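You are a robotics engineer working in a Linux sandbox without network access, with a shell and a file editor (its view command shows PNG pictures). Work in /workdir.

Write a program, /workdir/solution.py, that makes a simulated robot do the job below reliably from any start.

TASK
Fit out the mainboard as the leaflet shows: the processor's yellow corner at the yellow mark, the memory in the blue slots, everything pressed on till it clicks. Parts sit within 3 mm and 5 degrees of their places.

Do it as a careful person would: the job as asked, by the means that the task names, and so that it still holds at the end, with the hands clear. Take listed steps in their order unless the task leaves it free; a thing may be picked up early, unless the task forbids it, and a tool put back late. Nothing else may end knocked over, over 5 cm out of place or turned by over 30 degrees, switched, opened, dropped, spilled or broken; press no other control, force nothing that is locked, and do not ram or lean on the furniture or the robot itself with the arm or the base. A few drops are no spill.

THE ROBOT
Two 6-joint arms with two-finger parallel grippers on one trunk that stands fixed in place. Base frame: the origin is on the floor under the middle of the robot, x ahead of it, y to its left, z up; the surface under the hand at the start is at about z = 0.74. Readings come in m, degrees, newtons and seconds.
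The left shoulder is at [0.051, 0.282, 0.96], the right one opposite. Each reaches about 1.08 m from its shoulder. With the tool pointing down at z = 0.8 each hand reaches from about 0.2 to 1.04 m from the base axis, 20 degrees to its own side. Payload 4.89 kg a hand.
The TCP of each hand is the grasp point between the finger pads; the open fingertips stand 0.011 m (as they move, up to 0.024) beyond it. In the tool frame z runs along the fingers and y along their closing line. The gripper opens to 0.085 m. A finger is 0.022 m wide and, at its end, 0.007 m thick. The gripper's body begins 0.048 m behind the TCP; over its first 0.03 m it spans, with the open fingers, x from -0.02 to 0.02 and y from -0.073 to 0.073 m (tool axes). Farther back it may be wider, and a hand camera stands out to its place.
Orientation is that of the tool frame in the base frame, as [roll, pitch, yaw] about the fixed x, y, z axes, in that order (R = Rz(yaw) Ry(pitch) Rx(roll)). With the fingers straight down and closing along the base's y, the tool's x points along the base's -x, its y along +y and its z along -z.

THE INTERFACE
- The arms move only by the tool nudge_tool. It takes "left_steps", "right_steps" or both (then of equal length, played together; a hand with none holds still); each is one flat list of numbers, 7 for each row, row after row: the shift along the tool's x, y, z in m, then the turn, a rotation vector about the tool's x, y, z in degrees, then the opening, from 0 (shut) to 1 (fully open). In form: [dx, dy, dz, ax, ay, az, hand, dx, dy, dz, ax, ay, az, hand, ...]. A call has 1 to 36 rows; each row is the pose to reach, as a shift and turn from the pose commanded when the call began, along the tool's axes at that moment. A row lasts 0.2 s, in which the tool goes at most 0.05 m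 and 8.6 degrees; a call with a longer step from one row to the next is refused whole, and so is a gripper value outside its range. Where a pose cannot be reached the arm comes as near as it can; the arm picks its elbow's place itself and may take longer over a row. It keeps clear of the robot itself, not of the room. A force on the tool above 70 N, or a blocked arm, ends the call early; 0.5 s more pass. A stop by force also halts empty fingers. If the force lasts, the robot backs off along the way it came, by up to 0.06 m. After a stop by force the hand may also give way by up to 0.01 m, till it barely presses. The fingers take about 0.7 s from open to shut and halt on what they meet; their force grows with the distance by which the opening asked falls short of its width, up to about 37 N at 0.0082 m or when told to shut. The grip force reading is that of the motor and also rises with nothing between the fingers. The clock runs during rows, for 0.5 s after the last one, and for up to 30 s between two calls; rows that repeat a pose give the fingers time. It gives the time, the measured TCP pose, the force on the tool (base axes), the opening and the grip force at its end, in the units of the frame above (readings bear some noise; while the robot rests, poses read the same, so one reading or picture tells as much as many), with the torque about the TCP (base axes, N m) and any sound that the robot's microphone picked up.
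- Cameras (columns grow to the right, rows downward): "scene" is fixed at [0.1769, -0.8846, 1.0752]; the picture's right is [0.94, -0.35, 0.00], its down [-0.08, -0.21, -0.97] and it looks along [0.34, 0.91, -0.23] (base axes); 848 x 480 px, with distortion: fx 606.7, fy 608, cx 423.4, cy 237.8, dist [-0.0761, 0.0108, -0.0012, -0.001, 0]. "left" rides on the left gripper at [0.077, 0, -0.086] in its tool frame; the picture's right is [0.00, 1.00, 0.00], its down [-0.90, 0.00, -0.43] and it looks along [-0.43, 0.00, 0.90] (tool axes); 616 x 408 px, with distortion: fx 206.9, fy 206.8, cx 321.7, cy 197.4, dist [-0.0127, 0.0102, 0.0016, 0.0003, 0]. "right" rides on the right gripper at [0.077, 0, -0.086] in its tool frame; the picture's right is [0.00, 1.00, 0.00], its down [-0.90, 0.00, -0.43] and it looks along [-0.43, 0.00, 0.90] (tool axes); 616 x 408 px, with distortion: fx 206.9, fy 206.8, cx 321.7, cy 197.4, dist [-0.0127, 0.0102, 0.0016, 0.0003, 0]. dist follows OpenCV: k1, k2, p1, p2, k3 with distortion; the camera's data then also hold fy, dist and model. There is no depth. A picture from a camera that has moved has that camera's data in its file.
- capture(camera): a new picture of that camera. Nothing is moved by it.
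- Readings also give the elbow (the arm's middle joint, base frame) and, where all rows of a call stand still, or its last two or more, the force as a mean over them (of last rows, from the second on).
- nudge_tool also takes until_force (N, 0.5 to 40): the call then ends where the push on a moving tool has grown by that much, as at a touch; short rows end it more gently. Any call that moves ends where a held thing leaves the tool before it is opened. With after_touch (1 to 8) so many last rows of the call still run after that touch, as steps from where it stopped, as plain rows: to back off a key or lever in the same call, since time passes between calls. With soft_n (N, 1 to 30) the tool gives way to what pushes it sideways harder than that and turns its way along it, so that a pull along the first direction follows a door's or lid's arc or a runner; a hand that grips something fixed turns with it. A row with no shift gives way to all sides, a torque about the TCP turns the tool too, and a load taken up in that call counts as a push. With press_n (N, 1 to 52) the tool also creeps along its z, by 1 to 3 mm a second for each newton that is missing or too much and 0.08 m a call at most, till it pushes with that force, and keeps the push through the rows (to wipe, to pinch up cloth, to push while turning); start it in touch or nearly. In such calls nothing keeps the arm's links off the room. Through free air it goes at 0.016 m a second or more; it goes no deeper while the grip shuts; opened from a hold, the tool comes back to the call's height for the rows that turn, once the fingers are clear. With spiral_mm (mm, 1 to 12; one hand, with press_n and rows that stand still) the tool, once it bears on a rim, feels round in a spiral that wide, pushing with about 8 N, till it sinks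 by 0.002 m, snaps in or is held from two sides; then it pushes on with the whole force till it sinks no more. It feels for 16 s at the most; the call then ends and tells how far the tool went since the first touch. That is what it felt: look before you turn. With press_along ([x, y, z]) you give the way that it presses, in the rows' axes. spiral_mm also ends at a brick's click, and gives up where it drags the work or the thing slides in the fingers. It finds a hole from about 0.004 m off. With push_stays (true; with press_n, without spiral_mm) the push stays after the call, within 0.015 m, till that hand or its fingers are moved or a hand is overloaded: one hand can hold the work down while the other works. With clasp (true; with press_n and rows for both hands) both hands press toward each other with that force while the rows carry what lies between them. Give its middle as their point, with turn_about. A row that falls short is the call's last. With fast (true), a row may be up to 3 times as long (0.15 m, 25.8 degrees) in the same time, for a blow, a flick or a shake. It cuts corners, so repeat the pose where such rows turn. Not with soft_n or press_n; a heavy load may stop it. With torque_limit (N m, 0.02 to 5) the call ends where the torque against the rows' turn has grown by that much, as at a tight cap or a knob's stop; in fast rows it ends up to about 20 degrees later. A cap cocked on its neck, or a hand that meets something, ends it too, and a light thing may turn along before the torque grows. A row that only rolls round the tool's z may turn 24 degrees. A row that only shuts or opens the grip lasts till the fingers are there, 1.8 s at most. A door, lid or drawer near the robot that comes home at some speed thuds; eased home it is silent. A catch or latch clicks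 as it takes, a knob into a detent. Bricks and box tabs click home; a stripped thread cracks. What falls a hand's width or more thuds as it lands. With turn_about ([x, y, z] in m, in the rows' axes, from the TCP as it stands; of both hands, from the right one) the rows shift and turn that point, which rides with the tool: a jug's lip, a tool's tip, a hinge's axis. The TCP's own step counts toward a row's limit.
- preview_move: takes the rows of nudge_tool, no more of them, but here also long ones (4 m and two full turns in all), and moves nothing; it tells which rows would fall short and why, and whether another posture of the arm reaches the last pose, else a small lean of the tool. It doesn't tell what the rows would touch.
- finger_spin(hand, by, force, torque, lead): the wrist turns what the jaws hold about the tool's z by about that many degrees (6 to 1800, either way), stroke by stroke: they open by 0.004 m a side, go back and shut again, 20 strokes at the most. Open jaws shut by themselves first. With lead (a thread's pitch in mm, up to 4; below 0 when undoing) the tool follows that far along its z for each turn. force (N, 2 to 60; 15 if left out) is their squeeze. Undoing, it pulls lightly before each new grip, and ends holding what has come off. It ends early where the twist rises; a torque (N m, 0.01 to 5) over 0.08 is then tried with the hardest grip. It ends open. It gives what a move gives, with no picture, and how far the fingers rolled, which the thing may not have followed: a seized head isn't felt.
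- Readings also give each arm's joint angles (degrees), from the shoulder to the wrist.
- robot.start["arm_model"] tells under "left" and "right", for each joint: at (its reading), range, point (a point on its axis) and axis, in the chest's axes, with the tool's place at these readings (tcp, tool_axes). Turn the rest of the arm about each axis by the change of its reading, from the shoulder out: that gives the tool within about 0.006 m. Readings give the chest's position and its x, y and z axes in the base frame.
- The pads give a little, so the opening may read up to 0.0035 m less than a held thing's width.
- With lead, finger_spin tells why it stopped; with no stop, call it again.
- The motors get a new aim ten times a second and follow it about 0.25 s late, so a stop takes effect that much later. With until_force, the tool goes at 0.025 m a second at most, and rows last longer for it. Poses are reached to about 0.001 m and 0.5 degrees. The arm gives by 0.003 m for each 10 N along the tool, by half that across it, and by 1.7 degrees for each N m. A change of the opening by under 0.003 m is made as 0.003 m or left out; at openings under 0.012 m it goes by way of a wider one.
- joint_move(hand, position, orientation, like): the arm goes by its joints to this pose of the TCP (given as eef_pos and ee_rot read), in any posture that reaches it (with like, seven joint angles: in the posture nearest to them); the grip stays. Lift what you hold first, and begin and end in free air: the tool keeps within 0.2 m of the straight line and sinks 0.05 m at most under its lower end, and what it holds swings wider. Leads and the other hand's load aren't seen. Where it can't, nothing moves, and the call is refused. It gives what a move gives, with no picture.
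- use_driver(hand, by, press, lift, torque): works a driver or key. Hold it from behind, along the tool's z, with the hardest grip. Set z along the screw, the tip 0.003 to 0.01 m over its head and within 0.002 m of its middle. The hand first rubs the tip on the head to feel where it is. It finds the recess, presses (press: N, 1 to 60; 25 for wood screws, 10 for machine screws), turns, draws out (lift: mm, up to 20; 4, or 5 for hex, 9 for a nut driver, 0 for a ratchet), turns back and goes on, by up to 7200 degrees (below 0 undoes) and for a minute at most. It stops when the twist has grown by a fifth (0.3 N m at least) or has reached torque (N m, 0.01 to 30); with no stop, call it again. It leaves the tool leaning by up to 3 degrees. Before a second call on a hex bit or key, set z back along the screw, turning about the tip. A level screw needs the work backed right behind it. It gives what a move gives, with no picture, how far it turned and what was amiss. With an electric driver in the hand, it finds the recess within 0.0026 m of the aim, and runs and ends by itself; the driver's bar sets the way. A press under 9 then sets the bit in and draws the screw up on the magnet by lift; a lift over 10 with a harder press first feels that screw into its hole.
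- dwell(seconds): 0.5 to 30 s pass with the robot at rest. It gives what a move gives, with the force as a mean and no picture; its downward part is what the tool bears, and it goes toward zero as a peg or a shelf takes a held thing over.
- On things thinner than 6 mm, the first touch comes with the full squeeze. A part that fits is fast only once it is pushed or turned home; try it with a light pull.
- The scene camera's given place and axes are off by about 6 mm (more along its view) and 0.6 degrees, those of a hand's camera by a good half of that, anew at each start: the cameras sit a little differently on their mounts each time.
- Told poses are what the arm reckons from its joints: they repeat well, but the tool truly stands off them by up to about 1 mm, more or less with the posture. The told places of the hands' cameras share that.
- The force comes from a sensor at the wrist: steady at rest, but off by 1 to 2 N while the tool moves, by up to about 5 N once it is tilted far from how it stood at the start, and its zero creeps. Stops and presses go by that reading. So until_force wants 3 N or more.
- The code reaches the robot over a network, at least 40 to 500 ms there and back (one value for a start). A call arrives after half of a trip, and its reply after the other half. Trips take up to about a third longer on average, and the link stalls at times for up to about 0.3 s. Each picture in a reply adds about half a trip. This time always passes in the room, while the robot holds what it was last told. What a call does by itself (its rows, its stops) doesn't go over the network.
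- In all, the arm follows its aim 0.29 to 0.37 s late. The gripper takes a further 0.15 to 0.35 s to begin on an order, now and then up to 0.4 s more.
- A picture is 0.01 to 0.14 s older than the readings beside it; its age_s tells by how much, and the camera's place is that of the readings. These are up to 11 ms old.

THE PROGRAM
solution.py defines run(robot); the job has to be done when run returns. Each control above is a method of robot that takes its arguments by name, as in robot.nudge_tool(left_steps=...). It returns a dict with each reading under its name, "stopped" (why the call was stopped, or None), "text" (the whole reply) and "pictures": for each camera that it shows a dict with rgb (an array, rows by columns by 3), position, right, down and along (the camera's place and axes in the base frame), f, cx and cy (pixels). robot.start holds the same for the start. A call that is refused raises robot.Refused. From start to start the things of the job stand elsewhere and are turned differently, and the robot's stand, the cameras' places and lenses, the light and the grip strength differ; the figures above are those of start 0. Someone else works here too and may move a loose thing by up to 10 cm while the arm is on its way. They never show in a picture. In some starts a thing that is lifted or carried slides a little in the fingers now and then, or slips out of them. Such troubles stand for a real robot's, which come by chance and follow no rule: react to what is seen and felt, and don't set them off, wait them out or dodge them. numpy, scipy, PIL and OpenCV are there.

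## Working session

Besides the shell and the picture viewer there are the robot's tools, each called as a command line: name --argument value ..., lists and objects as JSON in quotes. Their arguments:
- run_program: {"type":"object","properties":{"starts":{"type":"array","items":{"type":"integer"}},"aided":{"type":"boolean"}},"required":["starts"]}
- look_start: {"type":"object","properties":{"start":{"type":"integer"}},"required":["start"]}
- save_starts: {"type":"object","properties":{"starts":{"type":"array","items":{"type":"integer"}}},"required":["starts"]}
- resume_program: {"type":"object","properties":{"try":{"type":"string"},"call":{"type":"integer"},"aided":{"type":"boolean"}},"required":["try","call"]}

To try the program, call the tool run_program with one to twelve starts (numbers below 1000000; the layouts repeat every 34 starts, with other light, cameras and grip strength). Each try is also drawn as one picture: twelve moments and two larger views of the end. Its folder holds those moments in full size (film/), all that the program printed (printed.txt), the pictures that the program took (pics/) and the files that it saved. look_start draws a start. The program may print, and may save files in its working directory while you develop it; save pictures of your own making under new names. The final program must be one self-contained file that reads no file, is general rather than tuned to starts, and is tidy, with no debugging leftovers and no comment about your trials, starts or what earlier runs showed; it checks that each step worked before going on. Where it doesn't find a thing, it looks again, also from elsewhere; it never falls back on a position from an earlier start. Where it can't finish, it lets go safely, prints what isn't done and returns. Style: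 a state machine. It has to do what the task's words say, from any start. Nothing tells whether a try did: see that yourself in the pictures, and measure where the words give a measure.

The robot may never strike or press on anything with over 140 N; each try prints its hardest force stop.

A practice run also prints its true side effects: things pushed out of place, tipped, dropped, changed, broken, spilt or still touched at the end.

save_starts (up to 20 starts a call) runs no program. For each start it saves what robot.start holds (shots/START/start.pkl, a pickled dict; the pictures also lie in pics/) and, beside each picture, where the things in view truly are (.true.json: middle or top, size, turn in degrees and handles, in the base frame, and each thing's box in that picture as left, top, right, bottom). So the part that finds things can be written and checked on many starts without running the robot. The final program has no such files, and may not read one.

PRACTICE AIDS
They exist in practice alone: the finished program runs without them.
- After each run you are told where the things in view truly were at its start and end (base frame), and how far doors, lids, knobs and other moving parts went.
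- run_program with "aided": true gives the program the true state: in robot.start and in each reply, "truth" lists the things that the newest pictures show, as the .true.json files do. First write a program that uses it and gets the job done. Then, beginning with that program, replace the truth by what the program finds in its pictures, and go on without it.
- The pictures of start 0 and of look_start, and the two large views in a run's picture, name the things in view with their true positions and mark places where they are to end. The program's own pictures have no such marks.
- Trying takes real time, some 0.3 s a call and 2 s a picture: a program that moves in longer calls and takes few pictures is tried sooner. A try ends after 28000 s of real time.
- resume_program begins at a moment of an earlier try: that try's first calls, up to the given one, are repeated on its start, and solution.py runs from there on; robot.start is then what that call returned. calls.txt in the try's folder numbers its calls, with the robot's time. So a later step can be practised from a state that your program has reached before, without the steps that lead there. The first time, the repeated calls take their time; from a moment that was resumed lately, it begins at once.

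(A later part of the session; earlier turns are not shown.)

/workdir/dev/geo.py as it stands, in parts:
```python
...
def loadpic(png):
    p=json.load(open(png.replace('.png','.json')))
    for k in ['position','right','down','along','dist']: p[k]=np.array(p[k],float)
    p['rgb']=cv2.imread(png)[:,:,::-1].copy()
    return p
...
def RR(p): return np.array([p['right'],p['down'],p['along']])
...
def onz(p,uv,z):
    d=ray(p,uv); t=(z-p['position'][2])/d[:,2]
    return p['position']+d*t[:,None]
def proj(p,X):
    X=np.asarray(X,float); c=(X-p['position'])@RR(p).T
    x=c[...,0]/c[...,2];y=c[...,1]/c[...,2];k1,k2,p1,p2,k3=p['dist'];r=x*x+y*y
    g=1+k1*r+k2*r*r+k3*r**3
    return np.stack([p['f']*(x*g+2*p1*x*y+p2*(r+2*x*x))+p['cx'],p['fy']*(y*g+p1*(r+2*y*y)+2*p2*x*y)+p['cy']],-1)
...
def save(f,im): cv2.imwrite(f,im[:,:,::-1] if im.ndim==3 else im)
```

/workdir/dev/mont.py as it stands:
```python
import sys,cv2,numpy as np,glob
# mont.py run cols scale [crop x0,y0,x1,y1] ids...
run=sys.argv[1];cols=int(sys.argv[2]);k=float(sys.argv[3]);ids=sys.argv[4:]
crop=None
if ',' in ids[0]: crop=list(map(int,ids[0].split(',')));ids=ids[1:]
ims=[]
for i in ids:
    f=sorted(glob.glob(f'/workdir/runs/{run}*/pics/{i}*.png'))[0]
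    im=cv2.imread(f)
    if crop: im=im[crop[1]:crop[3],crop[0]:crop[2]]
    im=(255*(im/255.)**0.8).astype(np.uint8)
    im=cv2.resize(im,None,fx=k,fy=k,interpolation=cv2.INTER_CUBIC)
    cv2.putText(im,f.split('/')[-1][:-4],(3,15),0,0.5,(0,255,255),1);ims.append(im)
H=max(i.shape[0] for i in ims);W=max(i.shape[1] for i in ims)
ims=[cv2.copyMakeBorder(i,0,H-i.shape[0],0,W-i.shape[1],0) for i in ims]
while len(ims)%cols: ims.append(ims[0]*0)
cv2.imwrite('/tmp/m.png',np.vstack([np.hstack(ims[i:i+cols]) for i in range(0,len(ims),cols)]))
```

View /tmp/m.png

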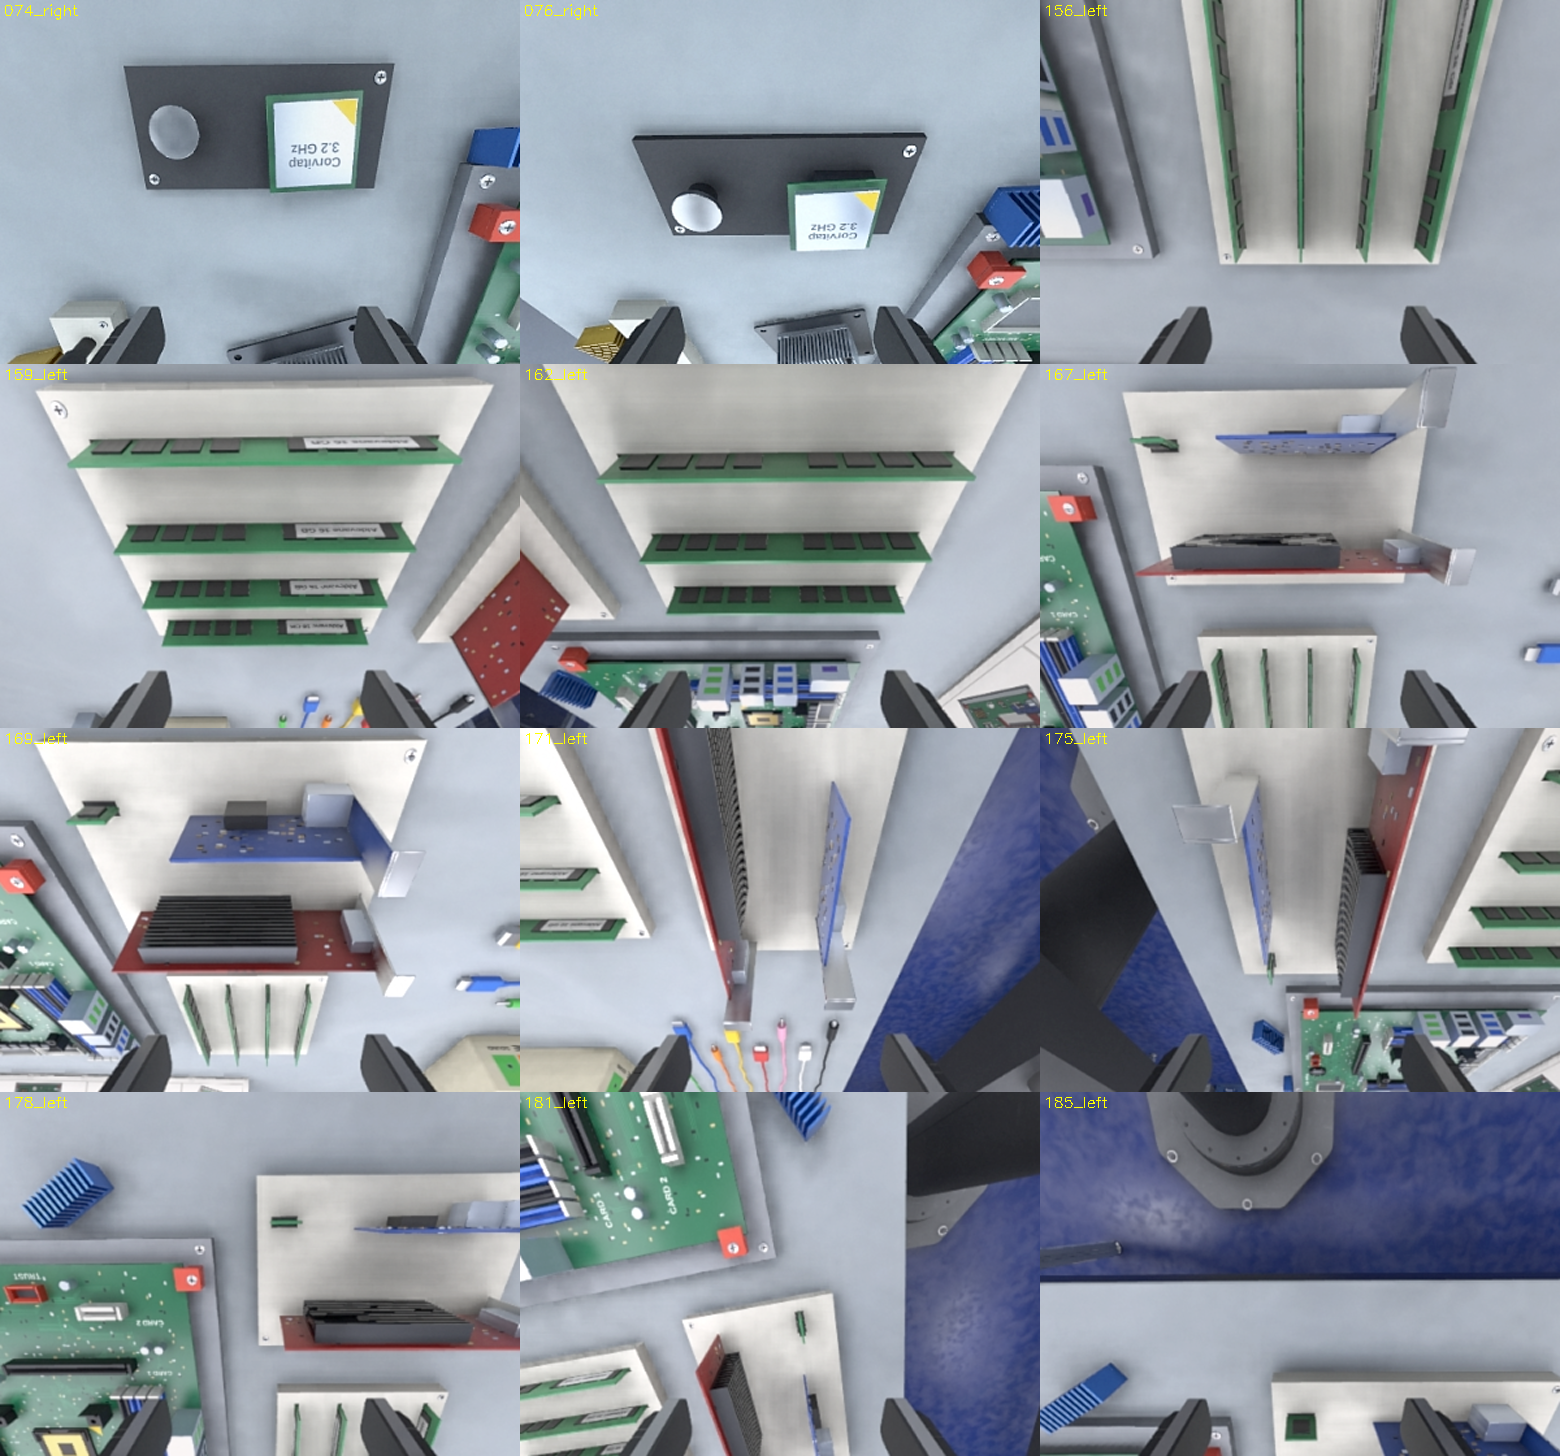

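```bash
cd /workdir/dev; cat > ba.py <<'E'
from geo import *
import glob
from scipy.optimize import least_squares
from scipy.spatial.transform import Rotation as Rot
from scipy.spatial import cKDTree
from scipy.sparse import lil_matrix
def ort(R):
    u,_,v=np.linalg.svd(R);return u@v
def corr(p,c,d=np.zeros(6)):
    R=ort(RR(p));q=dict(p)
    q['position']=p['position']+c[:3]@R+d[:3]
    R2=Rot.from_rotvec(c[3:6]).as_matrix()@R@Rot.from_rotvec(d[3:6]).as_matrix().T
    q['right'],q['down'],q['along']=R2
    if len(c)>6: q['f']=p['f']*(1+c[6]);q['fy']=p['fy']*(1+c[6]);q['cx']=p['cx']+c[7]*200;q['cy']=p['cy']+c[8]*200
    return q
def specks(p):
    g=p['rgb'][:,:,0].astype(np.float32)
    d=cv2.GaussianBlur(g,(0,0),1.0)-cv2.GaussianBlur(g,(0,0),2.5)
    m=(d==cv2.dilate(d,np.ones((5,5))))&(d>12)
    b=cv2.medianBlur(p['rgb'],9).astype(int)
    gr=(b[...,1]>b[...,0]+15)&(b[...,1]>b[...,2]+8)
    m&=cv2.erode(gr.astype(np.uint8),np.ones((7,7)))>0
    m[:3]=m[-3:]=0;m[:,:3]=m[:,-3:]=0
    v,u=np.nonzero(m)
    du=(d[v,u+1]-d[v,u-1])/2/(2*d[v,u]-d[v,u+1]-d[v,u-1]);dv=(d[v+1,u]-d[v-1,u])/2/(2*d[v,u]-d[v+1,u]-d[v-1,u])
    return np.c_[u+du,v+dv]
if __name__=='__main__':
    fs=sorted(glob.glob('../runs/005_start23/pics/0[0-7]*right.png'))[1:29]
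    ps=[loadpic(f) for f in fs]
    for p in ps: p['position']=p['position']-[0,-0.1,0]
    S=[specks(p) for p in ps];print([len(s) for s in S])
    zb=0.755
    W=[onz(p,s,zb)[:,:2] for p,s in zip(ps,S)]
    # chain alignment by voting
    M=W[5].copy();obs=[]
    order=np.argsort([np.linalg.norm(p['position']-ps[5]['position']) for p in ps])
    for i in order:
        w=W[i];D=(M[None]-w[:,None]).reshape(-1,2);D=D[np.abs(D).max(1)<0.015]
        t=cKDTree(D);n=t.query_ball_point(D,0.001,return_length=True);w2=w+D[n.argmax()]
        for tol in [0.0015,0.0012,0.001,0.0008,0.0007]:
            d,j=cKDTree(M).query(w2);k=d<tol
            H,_=cv2.findHomography(w[k],M[j[k]],0);w2=cv2.perspectiveTransform(w[None],H)[0]
        for a in np.nonzero(k)[0]: obs.append((i,j[a],*S[i][a]))
        new=np.nonzero((d>0.002)&(S[i][:,1]<200))[0]
        for n_,a in enumerate(new): obs.append((i,len(M)+n_,*S[i][a]))
        M=np.vstack([M,w2[new]])
    obs=np.array(obs);cnt=np.bincount(obs[:,1].astype(int));obs=obs[cnt[obs[:,1].astype(int)]>=5]
    ids,J=np.unique(obs[:,1].astype(int),return_inverse=True);I=obs[:,0].astype(int);M=M[ids];print(len(M),len(obs))
    N=len(ps)
    for intr in [1,0]:
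        def un(x): return x[:9],x[9],x[10:10+6*N].reshape(N,6),x[10+6*N:].reshape(-1,2)
        def res(x):
            c,z,d,m=un(x);r=np.zeros((len(obs),2))
            for i in range(N):
                k=I==i;r[k]=proj(corr(ps[i],c,d[i]),np.c_[m[J[k]],np.full(k.sum(),z)])-obs[k,2:]
            r=r/0.2;r=r/(1+(r*r).sum(1,keepdims=True)/4)**0.4
            return np.r_[r.ravel(),(d/np.array([4e-4]*3+[1e-3]*3)).ravel(),c[6:]*(10 if intr else 1e6)]
        x=np.r_[np.zeros(9),zb,np.zeros(6*N),M.ravel()]
        sp=lil_matrix((len(res(x)),len(x)),dtype=int)
        for n,(i,j) in enumerate(zip(I,J)):
            sp[2*n:2*n+2,:10]=1;sp[2*n:2*n+2,10+6*i:16+6*i]=1;sp[2*n:2*n+2,10+6*N+2*j:12+6*N+2*j]=1
        for n in range(6*N): sp[2*len(obs)+n,10+n]=1
        sp[-3:,6:9]=1
        from scipy.optimize._numdiff import approx_derivative
        for it in range(25):
            r=res(x);A=approx_derivative(res,x,method='2-point',sparsity=sp)
            x=x-np.linalg.solve((A.T@A).toarray(),A.T@r)*0.5
        c,z,d,m=un(x);np.set_printoptions(precision=2,suppress=True,linewidth=150)
        print('c',c[:3]*1e3,np.degrees(c[3:6]),c[6:]*200,'z',z,'med',np.median(np.abs(res(x)[:2*len(obs)]))*0.2)
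    for i in range(N): print(fs[i][-13:-10],ps[i]['position'],d[i,:3]*1e3,np.degrees(d[i,3:]))
    pickle.dump(dict(ps=[corr(p,c,dd) for p,dd in zip(ps,d)],c=c,z=z,m=m,cnt=cnt[ids]),open('ba.pkl','wb'))
E
time python3 ba.py
```

```text
[87, 119, 116, 99, 94, 101, 123, 90, 72, 78, 75, 60, 39, 40, 42, 33, 12, 11, 10, 12, 133, 109, 99, 107, 106, 123, 114, 119]
171 1972
c [-8.78 17.39 47.23] [ 4.7  -0.18  1.93] [-20.85   3.29   5.47] z 0.740548590456055 med 0.5748894579852086
c [ -11.32 -141.88   95.27] [50.42 -5.25  4.91] [-0.  0. -0.] z 0.7546290253142462 med 0.7826580677129968
005 [ 0.4  -0.06  0.91] [ 1.7  -1.86  0.13] [-0.    0.01 -0.2 ]
007 [0.4  0.   0.91] [ 0.75 -0.95  0.62] [ 0.02 -0.01 -0.08]
010 [0.4  0.07 0.91] [ 0.25 -0.78 -0.79] [ 0.    0.09 -0.05]
012 [0.4  0.12 0.91] [-0.25 -0.57  0.96] [-0.02 -0.03 -0.03]
014 [0.46 0.13 0.91] [-0.71 -0.51  2.47] [-0.05 -0.08 -0.05]
017 [0.46 0.06 0.91] [0.06 0.32 1.64] [-0.01 -0.02  0.02]
019 [0.46 0.   0.91] [-0.29  0.29  2.2 ] [ 0.05 -0.05  0.01]
021 [ 0.46 -0.06  0.91] [-0.1  -0.24  1.45] [ 0.06 -0.02 -0.02]
024 [ 0.51 -0.06  0.91] [ 2.83  1.07 -1.26] [ 0.   -0.05 -0.02]
026 [0.51 0.   0.91] [ 0.81  1.01 -1.8 ] [ 0.04 -0.04  0.05]
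028 [0.51 0.06 0.91] [-4.2   0.76  1.02] [ 0.03 -0.04 -0.05]
031 [0.51 0.12 0.91] [-0.34  0.03  2.14] [-0.03 -0.05 -0.02]
033 [0.57 0.12 0.91] [ 7.13 -1.58 -6.27] [ 0.02 -0.01  0.05]
035 [0.57 0.06 0.91] [ 3.56  0.74 -5.64] [-0.21 -0.04 -0.07]
038 [0.57 0.   0.91] [-5.48  0.54  0.47] [ 0.1  -0.02  0.24]
040 [ 0.56 -0.06  0.91] [-1.56  0.23  1.25] [ 0.06 -0.02  0.1 ]
042 [ 0.62 -0.06  0.91] [-0.71  0.2   0.53] [ 0.02 -0.01  0.04]
045 [0.62 0.   0.91] [ 0.06 -0.02  0.34] [ 0.   -0.01  0.01]
047 [0.62 0.06 0.91] [0.24 0.1  0.4 ] [ 0. -0.  0.]
049 [0.62 0.12 0.9 ] [-0.06 -0.01  0.32] [-0.01 -0.01 -0.01]
052 [0.5  0.   0.93] [-0.68 -0.11  0.13] [-0.03  0.02  0.03]
054 [ 0.55 -0.02  0.93] [ 0.22 -0.24 -1.6 ] [-0.14 -0.06 -0.01]
057 [ 0.58 -0.    0.93] [ 0.09  0.27 -0.68] [-0.05 -0.06 -0.02]
060 [0.47 0.04 1.  ] [-3.42  0.12 -1.85] [-0.    0.17  0.02]
062 [0.48 0.1  0.93] [ 0.66 -0.08  1.47] [-0.04  0.01  0.04]
065 [0.52 0.1  0.93] [-0.49  0.21  1.45] [-0.04  0.02 -0.03]
067 [0.56 0.08 0.93] [-0.14 -0.02  0.54] [ 0.   -0.   -0.01]
070 [0.5  0.04 0.96] [0.07 1.06 0.37] [0.02 0.04 0.05]
real	0m4.626s
user	0m4.591s
sys	0m0.146s
```

```bash
cd /workdir/dev; python3 - <<'E'
s=open('ba.py').read()
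s=s.replace("r=r/0.2;r=r/(1+(r*r).sum(1,keepdims=True)/4)**0.4","r=r/0.2")
s=s.replace("""            x=x-np.linalg.solve((A.T@A).toarray(),A.T@r)*0.5""","""            e=(r[:2*len(obs)].reshape(-1,2)**2).sum(1);w=np.ones(len(r));w[:2*len(obs)]=np.repeat(1/(1+e/max(4,3*np.median(e))),2)
            B=A.multiply(w[:,None]).tocsr()
            x=x-np.linalg.solve((B.T@A).toarray(),B.T@r)
            if it%6==0: print(it,np.median(e)**.5*0.2)""")
s=s.replace("c[6:]*(10 if intr else 1e6)]","c[:6]/0.005,c[6:]*(10 if intr else 1e6)]").replace("sp[-3:,6:9]=1","sp[-9:,:9]=1")
open('ba.py','w').write(s)
E
time python3 ba.py
```

```text
[87, 119, 116, 99, 94, 101, 123, 90, 72, 78, 75, 60, 39, 40, 42, 33, 12, 11, 10, 12, 133, 109, 99, 107, 106, 123, 114, 119]
171 1972
0 5.953114930904677
6 0.09848727801127577
12 0.09856117576626416
18 0.09856634296753904
24 0.09856704917304743
c [ 1.95 -0.46  1.56] [-0.44  0.2  -0.14] [ 0.07 -0.41 -0.29] z 0.7607761586506709 med 0.05914839238111824
0 5.953114930904677
6 0.1037009047495481
12 0.1034838022299059
18 0.10347940561597622
24 0.10347817088902003
c [ 2.25 -0.19  1.4 ] [-0.43  0.19 -0.12] [ 0. -0. -0.] z 0.7609731475303171 med 0.05970490931304795
005 [ 0.4  -0.06  0.91] [0.1  0.09 0.04] [ 0.01  0.   -0.01]
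007 [0.4  0.   0.91] [0.1  0.02 0.04] [0.   0.   0.01]
010 [0.4  0.07 0.91] [ 0.11 -0.17 -0.07] [-0.02  0.    0.01]
012 [0.4  0.12 0.91] [-0.12 -0.02  0.01] [0.01 0.01 0.01]
014 [0.46 0.13 0.91] [-0.23 -0.16  0.08] [-0.    0.03  0.  ]
017 [0.46 0.06 0.91] [-0.1  -0.01  0.05] [0.02 0.02 0.  ]
019 [0.46 0.   0.91] [-0.11  0.16 -0.03] [-0.   -0.02  0.01]
021 [ 0.46 -0.06  0.91] [ 0.17 -0.14 -0.14] [-0.    0.   -0.02]
024 [ 0.51 -0.06  0.91] [-0.11  0.04 -0.08] [-0.01 -0.02 -0.01]
026 [0.51 0.   0.91] [-0.27 -0.07 -0.08] [-0.   -0.01 -0.02]
028 [0.51 0.06 0.91] [-0.06 -0.07 -0.05] [-0.    0.01  0.02]
031 [0.51 0.12 0.91] [0.2  0.14 0.13] [0.02 0.03 0.  ]
033 [0.57 0.12 0.91] [ 0.09 -0.07  0.12] [0.03 0.02 0.  ]
035 [0.57 0.06 0.91] [0.01 0.1  0.09] [0.01 0.01 0.02]
038 [0.57 0.   0.91] [0.04 0.06 0.14] [0.   0.   0.01]
040 [ 0.56 -0.06  0.91] [0.13 0.11 0.04] [ 0.01 -0.01  0.02]
042 [ 0.62 -0.06  0.91] [ 0.1  -0.08 -0.1 ] [ 0.01  0.   -0.01]
045 [0.62 0.   0.91] [-0.01 -0.01 -0.08] [-0.01  0.   -0.04]
047 [0.62 0.06 0.91] [-0.02 -0.1  -0.08] [ 0.  0. -0.]
049 [0.62 0.12 0.9 ] [ 0.03 -0.05 -0.2 ] [ 0.02 -0.   -0.  ]
052 [0.5  0.   0.93] [-0.1  -0.07 -0.08] [ 0.03 -0.02 -0.01]
054 [ 0.55 -0.02  0.93] [-0.11  0.04  0.07] [ 0.06 -0.03 -0.02]
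057 [ 0.58 -0.    0.93] [0.09 0.03 0.07] [0.06 0.02 0.01]
060 [0.47 0.04 1.  ] [0.01 0.24 0.04] [ 0.03 -0.02 -0.  ]
062 [0.48 0.1  0.93] [ 0.04 -0.03 -0.08] [0.02 0.02 0.01]
065 [0.52 0.1  0.93] [ 0.05 -0.13 -0.13] [ 0.03  0.01 -0.02]
067 [0.56 0.08 0.93] [-0.04  0.17  0.15] [0.05 0.02 0.01]
070 [0.5  0.04 0.96] [ 0.   -0.01  0.14] [ 0.    0.01 -0.  ]
real	0m4.360s
user	0m4.488s
sys	0m0.048s
```

```bash
cd /workdir/dev; python3 -c "import matplotlib; print(matplotlib.__version__)"; cat > sweep.py <<'E'
from geo import *
def vis(p,X):
    uv=proj(p,X);u,v=uv[...,0],uv[...,1]
    return (u>3)&(u<612)&(v>2)&((v<230)|((u>255)&(u<385)&(v<340)))&(((X-p['position'])@p['along'])>0.02),uv.astype(np.float32)
def sweep(ps,x0,x1,y0,y1,zs,res=0.0002,n=8,win=3):
    c=np.array([(x0+x1)/2,(y0+y1)/2,zs[0]])
    sel=sorted([p for p in ps if vis(p,c)[0]],key=lambda p:np.linalg.norm(p['position']-c))[:n]
    X,Y=np.meshgrid(np.arange(x1,x0,-res),np.arange(y1,y0,-res),indexing='ij')
    C=[];I=[]
    for z in zs:
        P=np.stack([X,Y,np.full_like(X,z)],-1);st=[];w=[]
        for p in sel:
            m,uv=vis(p,P);st.append(cv2.remap(p['rgb'],uv[...,0],uv[...,1],cv2.INTER_CUBIC).astype(np.float32));w.append(m)
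        st=np.array(st);w=np.array(w,np.float32)[...,None]+1e-6
        hp=np.array([np.sqrt(s+5)-cv2.GaussianBlur(np.sqrt(s+5),(0,0),0.001/res) for s in st])
        mu=(hp*w).sum(0)/w.sum(0)
        e=(((hp-mu)**2*w).sum(0)/w.sum(0)).sum(-1);t=((hp**2*w).sum(0)/w.sum(0)).sum(-1)
        C.append(cv2.GaussianBlur(e,(0,0),win)/(cv2.GaussianBlur(t,(0,0),win)+1e-3));I.append((st*w).sum(0)/w.sum(0))
    return np.array(C),np.array(I)
def grid(im,x1,y1,res,step=0.005,org=(0,0),gam=0.7):
    im=(255*(np.clip(im,0,255)/255)**gam).astype(np.uint8).copy();H,W=im.shape[:2]
    for k in range(-300,300):
        r=int(round((x1-org[0]-k*step)/res));c=int(round((y1-org[1]-k*step)/res))
        if 0<=r<H:
            im[r,::6]=(255,0,255)
            if k%2==0: cv2.putText(im,f'{k*step*1000:.0f}',(0,r),0,0.4,(255,255,0),1)
        if 0<=c<W:
            im[::6,c]=(255,0,255)
            if k%2==0: cv2.putText(im,f'{k*step*1000:.0f}',(c,10),0,0.4,(255,255,0),1)
    return im
if __name__=='__main__':
    B=pickle.load(open('ba.pkl','rb'));ps=B['ps'];zb=B['z']
    zs=zb+np.arange(-0.012,0.036,0.0005);res=0.00025
    rows=[];rowsz=[]
    for x in np.arange(0.655,0.385,-0.03):
        r=[];rz=[]
        for y in np.arange(0.19,-0.10,-0.03):
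            C,I=sweep(ps,x-0.034+1e-6,x+0.004,y-0.034+1e-6,y+0.004,zs,res,6)
            k=C.argmin(0);im=np.take_along_axis(I,k[None,...,None],0)[0]
            r.append(im[16:-16,16:-16]);rz.append(zs[k][16:-16,16:-16]-zb)
        rows.append(np.hstack(r));rowsz.append(np.hstack(rz))
    im=np.vstack(rows);Z=np.vstack(rowsz);np.save('Z.npy',Z);np.save('I.npy',im)
    save('/tmp/a.png',grid(im,0.655,0.19,res,0.01))
    cv2.imwrite('/tmp/b.png',cv2.applyColorMap(np.clip((Z+0.002)/0.024*255,0,255).astype(np.uint8),cv2.COLORMAP_TURBO))
E
time python3 sweep.py
```

```text
Traceback (most recent call last):
  File "<string>", line 1, in <module>
    import matplotlib; print(matplotlib.__version__)
    ^^^^^^^^^^^^^^^^^
ModuleNotFoundError: No module named 'matplotlib'

real	2m8.794s
user	2m6.736s
sys	0m0.518s
```

View /tmp/a.png

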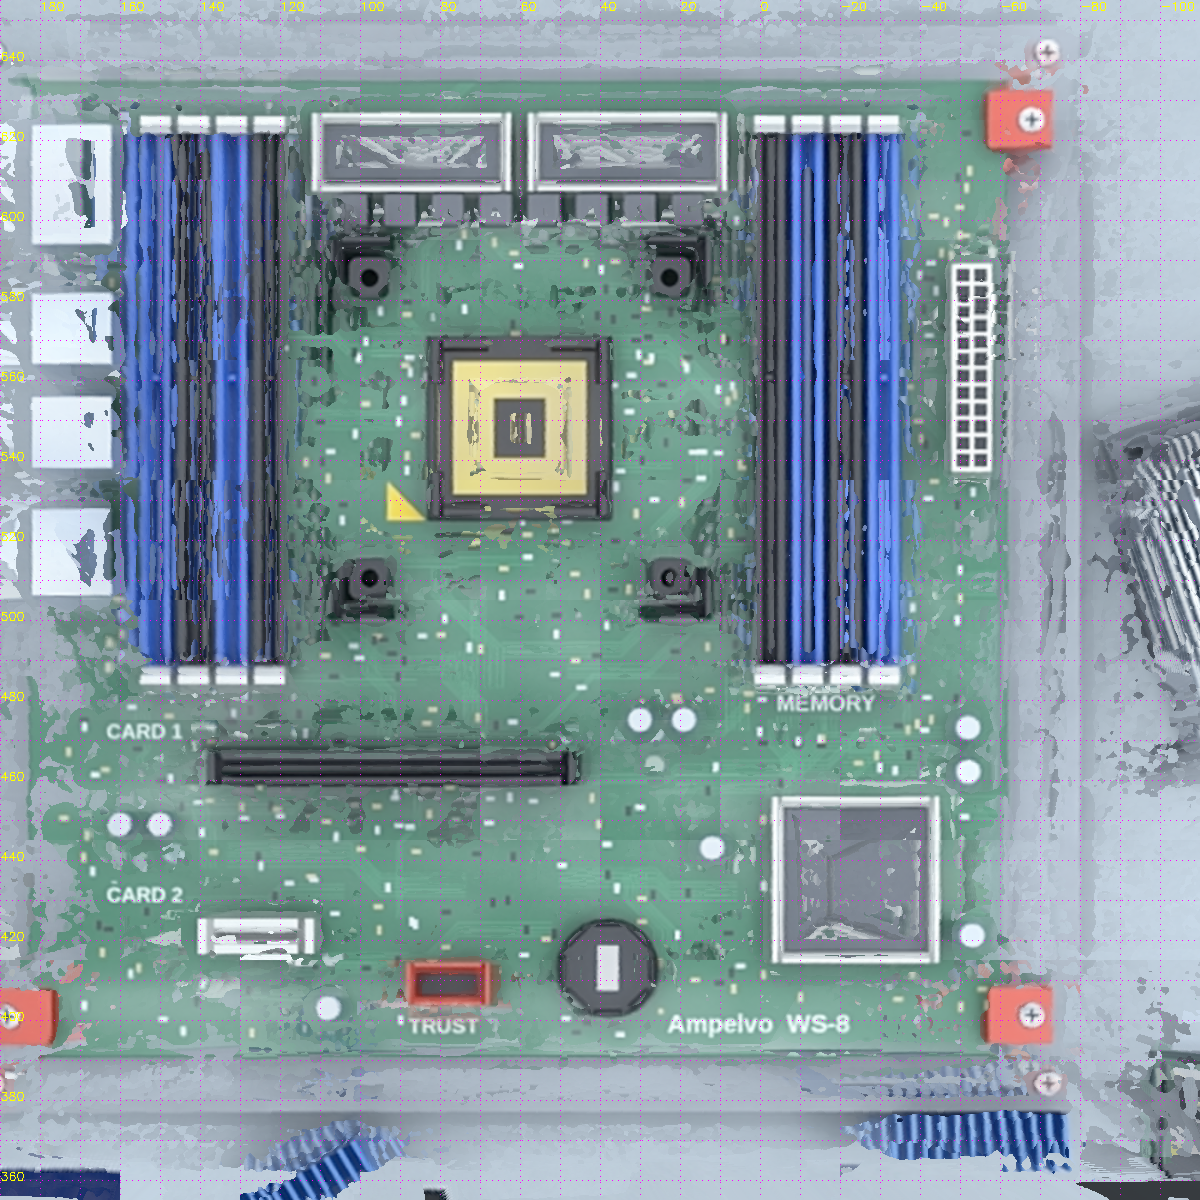

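```bash
cd /workdir/dev; cat > hts.py <<'E'
from sweep import *
B=pickle.load(open('ba.pkl','rb'));ps=B['ps'];zb=B['z']
O=np.array([513,60.1])
def h(name,x,y,r=2.0,ry=None,n=8,lo=-14,hi=40):
    ry=ry or r
    zs=zb+np.arange(lo,hi,0.2)/1000
    C,I=sweep(ps,(O[0]+x-r-2)/1e3,(O[0]+x+r+2)/1e3,(O[1]+y-ry-2)/1e3,(O[1]+y+ry+2)/1e3,zs,0.00025,n,win=2)
    c=C[:,8:-8,8:-8].mean((1,2));print(name,round((zs[c.argmin()]-zb)*1000,1),round(c.min(),2))
if __name__=='__main__':
  h('gold corner',35+17,17,1);h('gold inner',35+7.3,6.3,1);h('mark',14,31,2);h('post hole',35-37.5,37.5,1.5);h('post hole',35+37.5,-37.5,1.5)
  h('post guide',35-45.5,45.5,1.5);h('vrm frame',104+9.5,2.5,1.5);h('chip frame',-78+20.3,-84+20.3,1);h('chip floor',-78+17,-84+17,1,n=3)
  h('latch',-27,76.7,2);h('key',47.5,72,0.8,n=3);h('key',47.5,-72,0.8,n=3);h('coin tab',-100,-22,6,3);h('trust',-104+5,18+10,1);h('card2',-92,66+12,4,2);h('card1',-50,32+45,4,1.5)
  h('atx',50,-113,6,4);h('io',5,103,12,2);h('io',34,103,10,2);h('io',96,103,16,2);h('clamp',-112,-128,2.5);h('tray screw',-129,-132,2.5);h('cap',-38,-30,3);h('choke',90,-6,4);h('text',-114,-55,2,8)
  ims=[]
  for nm,x,y,z,n in [('sock',35,0,4,3),('post',-2.5,37.5,9,2),('vrm',104,27,5,2),('chip',-78,-84,5,2),('coin/trust',-102,-3,5,2),('card2',-92,66,10,2),('card1a',-50,60,10,2),('mem',-10,-77,7,1),('mem',47,77,7,1)]:
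    r=30
    C,I=sweep(ps,(O[0]+x-r)/1e3+1e-7,(O[0]+x+r)/1e3,(O[1]+y-r)/1e3+1e-7,(O[1]+y+r)/1e3,[zb+z/1e3],0.000125,n)
    ims.append(grid(I[0],(x+r)/1e3,(y+r)/1e3,0.000125,0.005,gam=0.6))
  save('/tmp/a.png',np.vstack([np.hstack(ims[i:i+3]) for i in (0,3,6)]))
E
time python3 hts.py
```

```text
gold corner 3.0 0.16
gold inner 3.0 0.11
mark 0.2 0.13
post hole 10.4 0.35
post hole 10.4 0.11
post guide 16.0 0.47
vrm frame 6.0 0.18
chip frame 6.0 0.21
chip floor 3.6 0.21
latch 13.0 0.35
key 5.8 0.07
key 25.2 0.06
coin tab 3.0 0.1
trust 7.0 0.36
card2 11.0 0.18
card1 10.8 0.27
atx 13.0 0.11
io 31.6 0.19
io 27.6 0.16
io 15.6 0.15
clamp 4.8 0.3
tray screw -9.4 0.59
cap 8.8 0.1
choke 5.6 0.35
text 0.0 0.2
real	0m12.342s
user	0m12.269s
sys	0m0.132s
```

View /tmp/a.png

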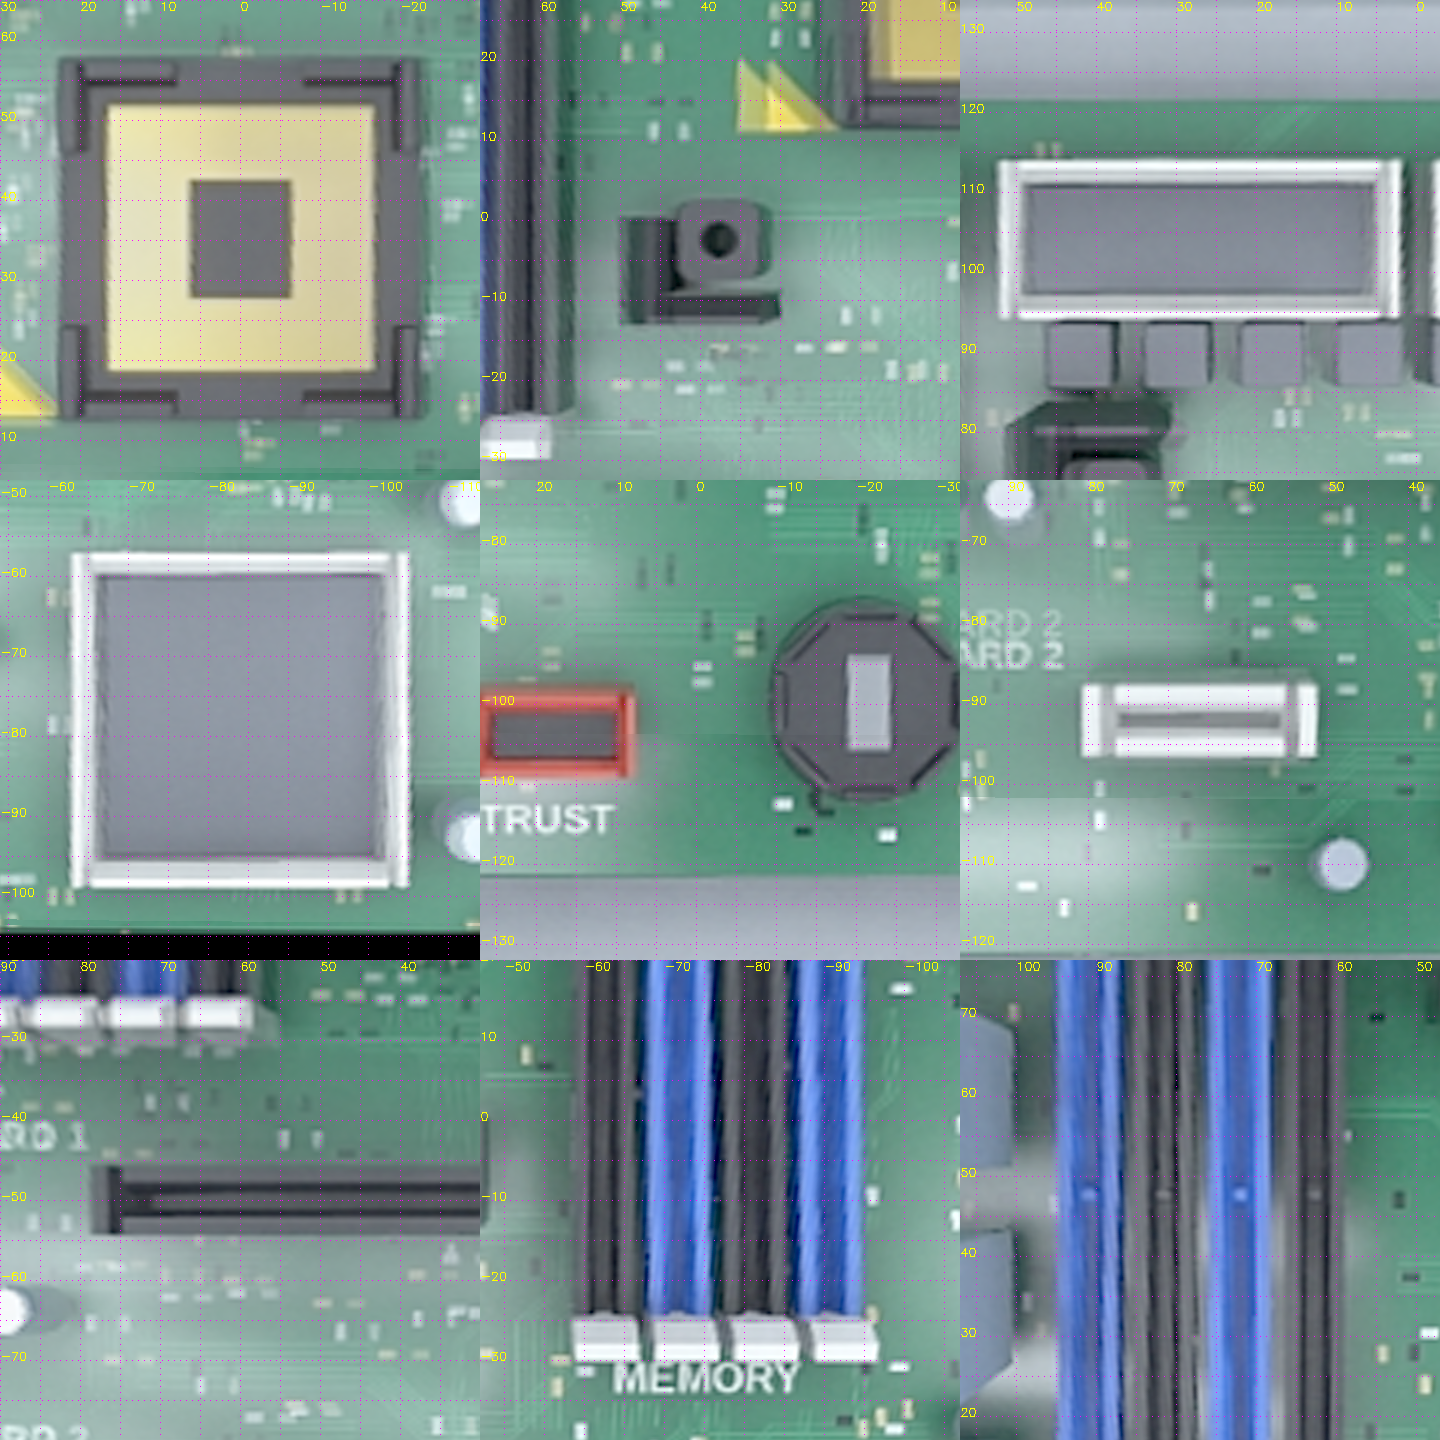

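```bash
cd /workdir
cat > dev/base0.py <<'E'
import numpy as np, cv2, time
from scipy.spatial.transform import Rotation as Rot
np.set_printoptions(precision=4,suppress=True,linewidth=200)
DOWN=np.diag([-1.,1,-1])
def Rz(a): return Rot.from_euler('z',a,degrees=True).as_matrix()
def Ry(a): return Rot.from_euler('y',a,degrees=True).as_matrix()
def Rx(a): return Rot.from_euler('x',a,degrees=True).as_matrix()
CAM=np.array([0.077,0,-0.086])
def tip(w): return 0.011+np.sqrt(.0575**2-(w/2-.0055)**2)-.044
def extra(r): return [l for l in r['text'].split('\n') if not l.startswith(('left_','right_','chest','time','left joints','right joints'))]
class Arm:
    def __init__(s,robot,name):
        s.robot=robot;s.name=name;s.take(robot.start);s.cp,s.cR=s.p.copy(),s.R.copy();s.g=min(1,s.w/0.085)
    def take(s,r):
        s.r=r;n=s.name
        s.p=np.array(r[n+'_eef_pos']);s.R=Rot.from_euler('xyz',r[n+'_ee_rot'],degrees=True).as_matrix()
        s.f=np.array(r[n+'_contact_force']);s.w=r[n+'_grip_width'];s.m=np.array(r[n+'_moment'])
    def go(s,p=None,R=None,g=None,step=0.04,hold=0,say='',**kw):
        p=s.cp if p is None else np.array(p,float);R=s.cR if R is None else R
        if g is not None: s.g=g
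        d=s.cR.T@(p-s.cp);a=Rot.from_matrix(s.cR.T@R).as_rotvec(degrees=True)
        n=int(min(34,max(1,np.ceil(np.linalg.norm(d)/step),np.ceil(np.linalg.norm(a)/8))))
        rows=[]
        for i in list(range(1,n+1))+[n]*hold: rows+=[*(d*i/n),*(a*i/n),s.g]
        r=s.robot.nudge_tool(**{s.name+'_steps':[float(x) for x in rows]},**kw)
        s.take(r);s.cp,s.cR=p,R
        e=(s.p-p)*1000;ea=Rot.from_matrix(s.R@R.T).as_rotvec(degrees=True)
        bad=r['stopped'] or np.abs(e).max()>1.5 or np.abs(ea).max()>0.8
        if bad or say or extra(r): print(say,s.name,'t',r['time'],'p',s.p,'err',np.round(e,1),np.round(ea,1),'f',s.f,'m',s.m,'w',s.w,r[s.name+'_gripper_force'],r['stopped'],extra(r))
        if bad or 'press_n' in kw: s.cp,s.cR=s.p.copy(),s.R.copy()
        return r
    def cam(s,c,R):
        s.go(np.array(c)-R@CAM,R,hold=1)
        return s.shot()
    def shot(s): return s.robot.capture(camera=s.name)
E
cat dev/base0.py - > solution.py <<'E'
def run(robot):
    O=np.array([0.613,0.061,0]);ZB=0.7596
    A=Arm(robot,'right');B=Arm(robot,'left')
    def P(x,y,z): return O+np.array([x/1e3,y/1e3,z])
    def tr(r,n):
        for t in r['truth']:
            if t['name']==n: print('   TRUE',n,(np.array(t['centre'])-O)*1e3,t['yaw'],t['tilt'],t['foot_top_z'])
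    print(robot.start['truth'] if not isinstance(robot.start['truth'],list) else robot.start['truth'][0])
    def pick(A,n,x,y,zt,yaw,w,op):
        print('=====',n)
        R=Rz(yaw)@DOWN
        A.go(P(x,y,0.87),R,g=min(1,op/85));A.go(P(x,y,zt+tip(w/1e3)+0.02));A.shot()
        A.go(P(x,y,zt+tip(w/1e3)),until_force=5,say='down')
        A.go(g=0,say='shut');tr(A.shot(),n)
        A.go(A.cp+[0,0,0.02],step=0.005,say='lift');A.go(P(x,y,0.88));tr(A.shot(),n)
    def place(A,n,x,y,zt,yaw,w,op,press=0):
        R=Rz(yaw)@DOWN;z=zt+tip(w/1e3)
        A.go(P(x,y,0.88),R);A.go(P(x,y,z+0.022),say='over');tr(A.shot(),n)
        print('aim z',z)
        A.go(P(x,y,z-0.004),step=0.001,until_force=4,say='touch');tr(A.shot(),n)
        if press:
            A.go(press_n=press,hold=10,say='press');tr(A.shot(),n)
        A.go(g=min(1,op/85),say='open');A.go(A.cp+[0,0,0.03],say='up');tr(A.shot(),n)
        A.go(P(x,y,0.87),R)
    def push(A,n,x,y,z,yaw,f=28):
        R=Rz(yaw)@DOWN
        A.go(P(x,y,z+0.035),R,g=0);A.go(P(x,y,z+0.020),step=0.001,until_force=4,say='touch')
        A.go(press_n=f,hold=10,say='press');A.go(P(x,y,z+0.05),R,g=1);tr(A.shot(),n);A.go(P(x,y,0.87),R)
    B.go([0.5,0.5,1.05],DOWN)
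    pick(A,'processor',-150,-210,0.7535,0,37.5,55)
    place(A,'processor',35,0,ZB+0.0025,0,37.5,46)
    push(A,'processor',35,0,ZB+0.0075,0)
    pick(A,'processor heat sink',476-513,-187-61,0.752,46,60,85)
    place(A,'processor heat sink',35,0,ZB+0.0075+0.012,0,60,75,28)
    for i,(sx,sy) in enumerate([(1,1),(1,-1),(-1,1),(-1,-1)]):
        pick(A,'push pin',80-40*i,-336,0.768,0,12,30)
        place(A,'push pin',35+37.5*sx,37.5*sy,ZB+0.024,45*sx*sy,12,20,28)
    pick(A,'cooler fan',611-513,-148-61,0.743,16,60,80)
    place(A,'cooler fan',35,0,ZB+0.0075+0.03+0.003,0,60,75,28)
    for c in [(-150,-340),(-170,-133),(-175,50)]:
        A.cam(P(c[0]-30,c[1],0.92),DOWN);A.cam(P(c[0]+10,c[1]-30,0.90),Rz(60)@DOWN);A.cam(P(c[0]-10,c[1]+40,0.90),Rz(-60)@DOWN)
E
```

```text
(no output)
```

run_program --starts '[24]' --aided true

```text
start 24: the program ran to its end; ended at 212 s after 163 calls; force stops 0; side effects: none; picture: runs/006_start24/film.png
truly, at the start (base frame, m): processor middle [0.463, -0.149, 0.756], turned -90.0 degrees; processor heat sink middle [0.576, -0.187, 0.758], turned 136.0 degrees; coin cell middle [0.463, -0.209, 0.756], turned -90.0 degrees; push pin middle [0.573, -0.275, 0.762], turned -90.0 degrees; push pin middle [0.613, -0.275, 0.762], turned -90.0 degrees; push pin middle [0.653, -0.275, 0.762], turned -90.0 degrees; push pin middle [0.693, -0.275, 0.762], turned -90.0 degrees; cooler fan middle [0.711, -0.148, 0.747], turned -74.0 degrees; memory stick middle [0.673, 0.369, 0.76], turned -90.0 degrees; memory stick middle [0.673, 0.333, 0.76], turned -90.0 degrees; memory stick middle [0.673, 0.297, 0.76], turned -90.0 degrees; memory stick middle [0.673, 0.261, 0.76], turned -90.0 degrees; red video card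 middle [0.524, 0.323, 0.784], turned -90.0 degrees; blue network card middle [0.466, 0.335, 0.784], turned -90.0 degrees; security module middle [0.468, 0.247, 0.757], turned -90.0 degrees; narrow heat sink middle [0.444, -0.072, 0.752], turned -115.0 degrees
truly, at the end (base frame, m): processor middle [0.648, 0.06, 0.765], turned -90.0 degrees; processor heat sink middle [0.648, 0.06, 0.786], turned 90.0 degrees; coin cell middle [0.463, -0.209, 0.756], turned -90.0 degrees; push pin middle [0.611, 0.023, 0.778], turned -45.0 degrees; push pin middle [0.611, 0.098, 0.778], turned -135.0 degrees; push pin middle [0.686, 0.023, 0.778], turned -135.0 degrees; push pin middle [0.686, 0.098, 0.778], turned -45.0 degrees; cooler fan middle [0.648, 0.06, 0.806], turned -90.0 degrees; memory stick middle [0.673, 0.369, 0.76], turned -90.0 degrees; memory stick middle [0.673, 0.333, 0.76], turned -90.0 degrees; memory stick middle [0.673, 0.297, 0.76], turned -90.0 degrees; memory stick middle [0.673, 0.261, 0.76], turned -90.0 degrees; red video card middle [0.524, 0.323, 0.784], turned -90.0 degrees; blue network card middle [0.466, 0.335, 0.784], turned -90.0 degrees; security module middle [0.468, 0.247, 0.757], turned -90.0 degrees; narrow heat sink middle [0.444, -0.072, 0.752], turned -115.0 degrees
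.796]
   TRUE push pin [ 73. -38. 778.] -135.0 1 [0.76, 0.797]
   TRUE push pin [ 73.  37. 778.] -45.0 1 [0.76, 0.797]
open right t 157.3 p [0.6107 0.0234 0.8046] err [-0.1 -0.1 -0.1] [ 0.1 -0.1 -0. ] f [1.1 0.4 0.8] m [-0.06  0.16  0.02] w 0.0201 0.1 None []
up right t 158.3 p [0.6105 0.0233 0.823 ] err [ -0.3  -0.2 -11.7] [-0.1  0.6  0. ] f [ 1.  -0.5  0. ] m [0.05 0.15 0.  ] w 0.0201 0.1 None []
   TRUE push pin [ -2. -38. 778.] -45.0 1 [0.76, 0.797]
   TRUE push pin [ -2.  37. 778.] -135.0 0 [0.76, 0.796]
   TRUE push pin [ 73. -38. 778.] -135.0 1 [0.76, 0.797]
   TRUE push pin [ 73.  37. 778.] -45.0 1 [0.76, 0.797]
===== cooler fan
down right t 164.2 p [ 0.7112 -0.1485  0.7619] err [ 0.2 -0.5 -0.1] [-0.1 -0.   0.2] f [ 0.5 -1.1  1.2] m [0.14 0.06 0.03] w 0.0802 0.1 None []
shut right t 166.3 p [ 0.7109 -0.1483  0.762 ] err [-0.1 -0.3 -0. ] [-0.  -0.   0.2] f [ 0.7 -0.9  0.8] m [0.12 0.11 0.03] w 0.06 38.2 None []
   TRUE cooler fan [  99. -210.  748.] -74.0 0 [0.74, 0.755]
lift right t 168.1 p [ 0.7108 -0.1484  0.7817] err [-0.2 -0.4 -0.3] [-0.  -0.   0.2] f [ 0.3 -0.1 -0.2] m [0.03 0.04 0.  ] w 0.06 37.6 None []
   TRUE cooler fan [  99. -210.  866.] -74.0 0 [0.858, 0.873]
over right t 172.4 p [0.648  0.0612 0.8407] err [ 0.   0.2 -0.4] [-0.2 -0.1  0.2] f [ 0.6 -0.3  0.2] m [0.03 0.09 0.05] w 0.06 37.3 None []
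   TRUE cooler fan [ 36.  -1. 826.] -90.0 0 [0.819, 0.834]
aim z 0.8191192272145599
touch right t 177.8 p [0.6471 0.0614 0.8216] err [-0.9  0.4  6.5] [-0.2 -0.1  0.2] f [ 0.4 -1.1  1.1] m [0.14 0.09 0.04] w 0.06 38.3 stopped in row 24 (right hand): the force on the tool changed by as much as was asked; the commanded pose now lies on the row's line, as far along as the tool got ["stopped in row 24 (right hand): the force on the tool changed by as much as was asked; the commanded pose now lies on the row's line, as far along as the tool got"]
   TRUE cooler fan [ 35.  -1. 807.] -90.0 0 [0.8, 0.815]
press right t 180.8 p [0.647 0.061 0.82 ] err [-0.1 -0.4 -1.6] [ 0.1 -0.1 -0.1] f [-6.8 -5.9 28.7] m [-0.01  0.29  0.  ] w 0.06 38.2 None ['heard: snap']
   TRUE cooler fan [ 35.  -1. 806.] -90.0 0 [0.798, 0.813]
open right t 182.6 p [0.6471 0.061  0.8193] err [ 0.1  0.  -0.7] [-0.1 -0.  -0. ] f [ 0.1 -0.3  0.1] m [0.02 0.04 0.04] w 0.0749 0.2 None []
up right t 183.5 p [0.648  0.0603 0.8364] err [  1.   -0.7 -13.6] [-0.1 -0.  -0. ] f [ 0.4  0.  -0.1] m [-0.02  0.08 -0.01] w 0.0749 0.1 None []
   TRUE cooler fan [ 35.  -1. 806.] -90.0 0 [0.798, 0.813]
```

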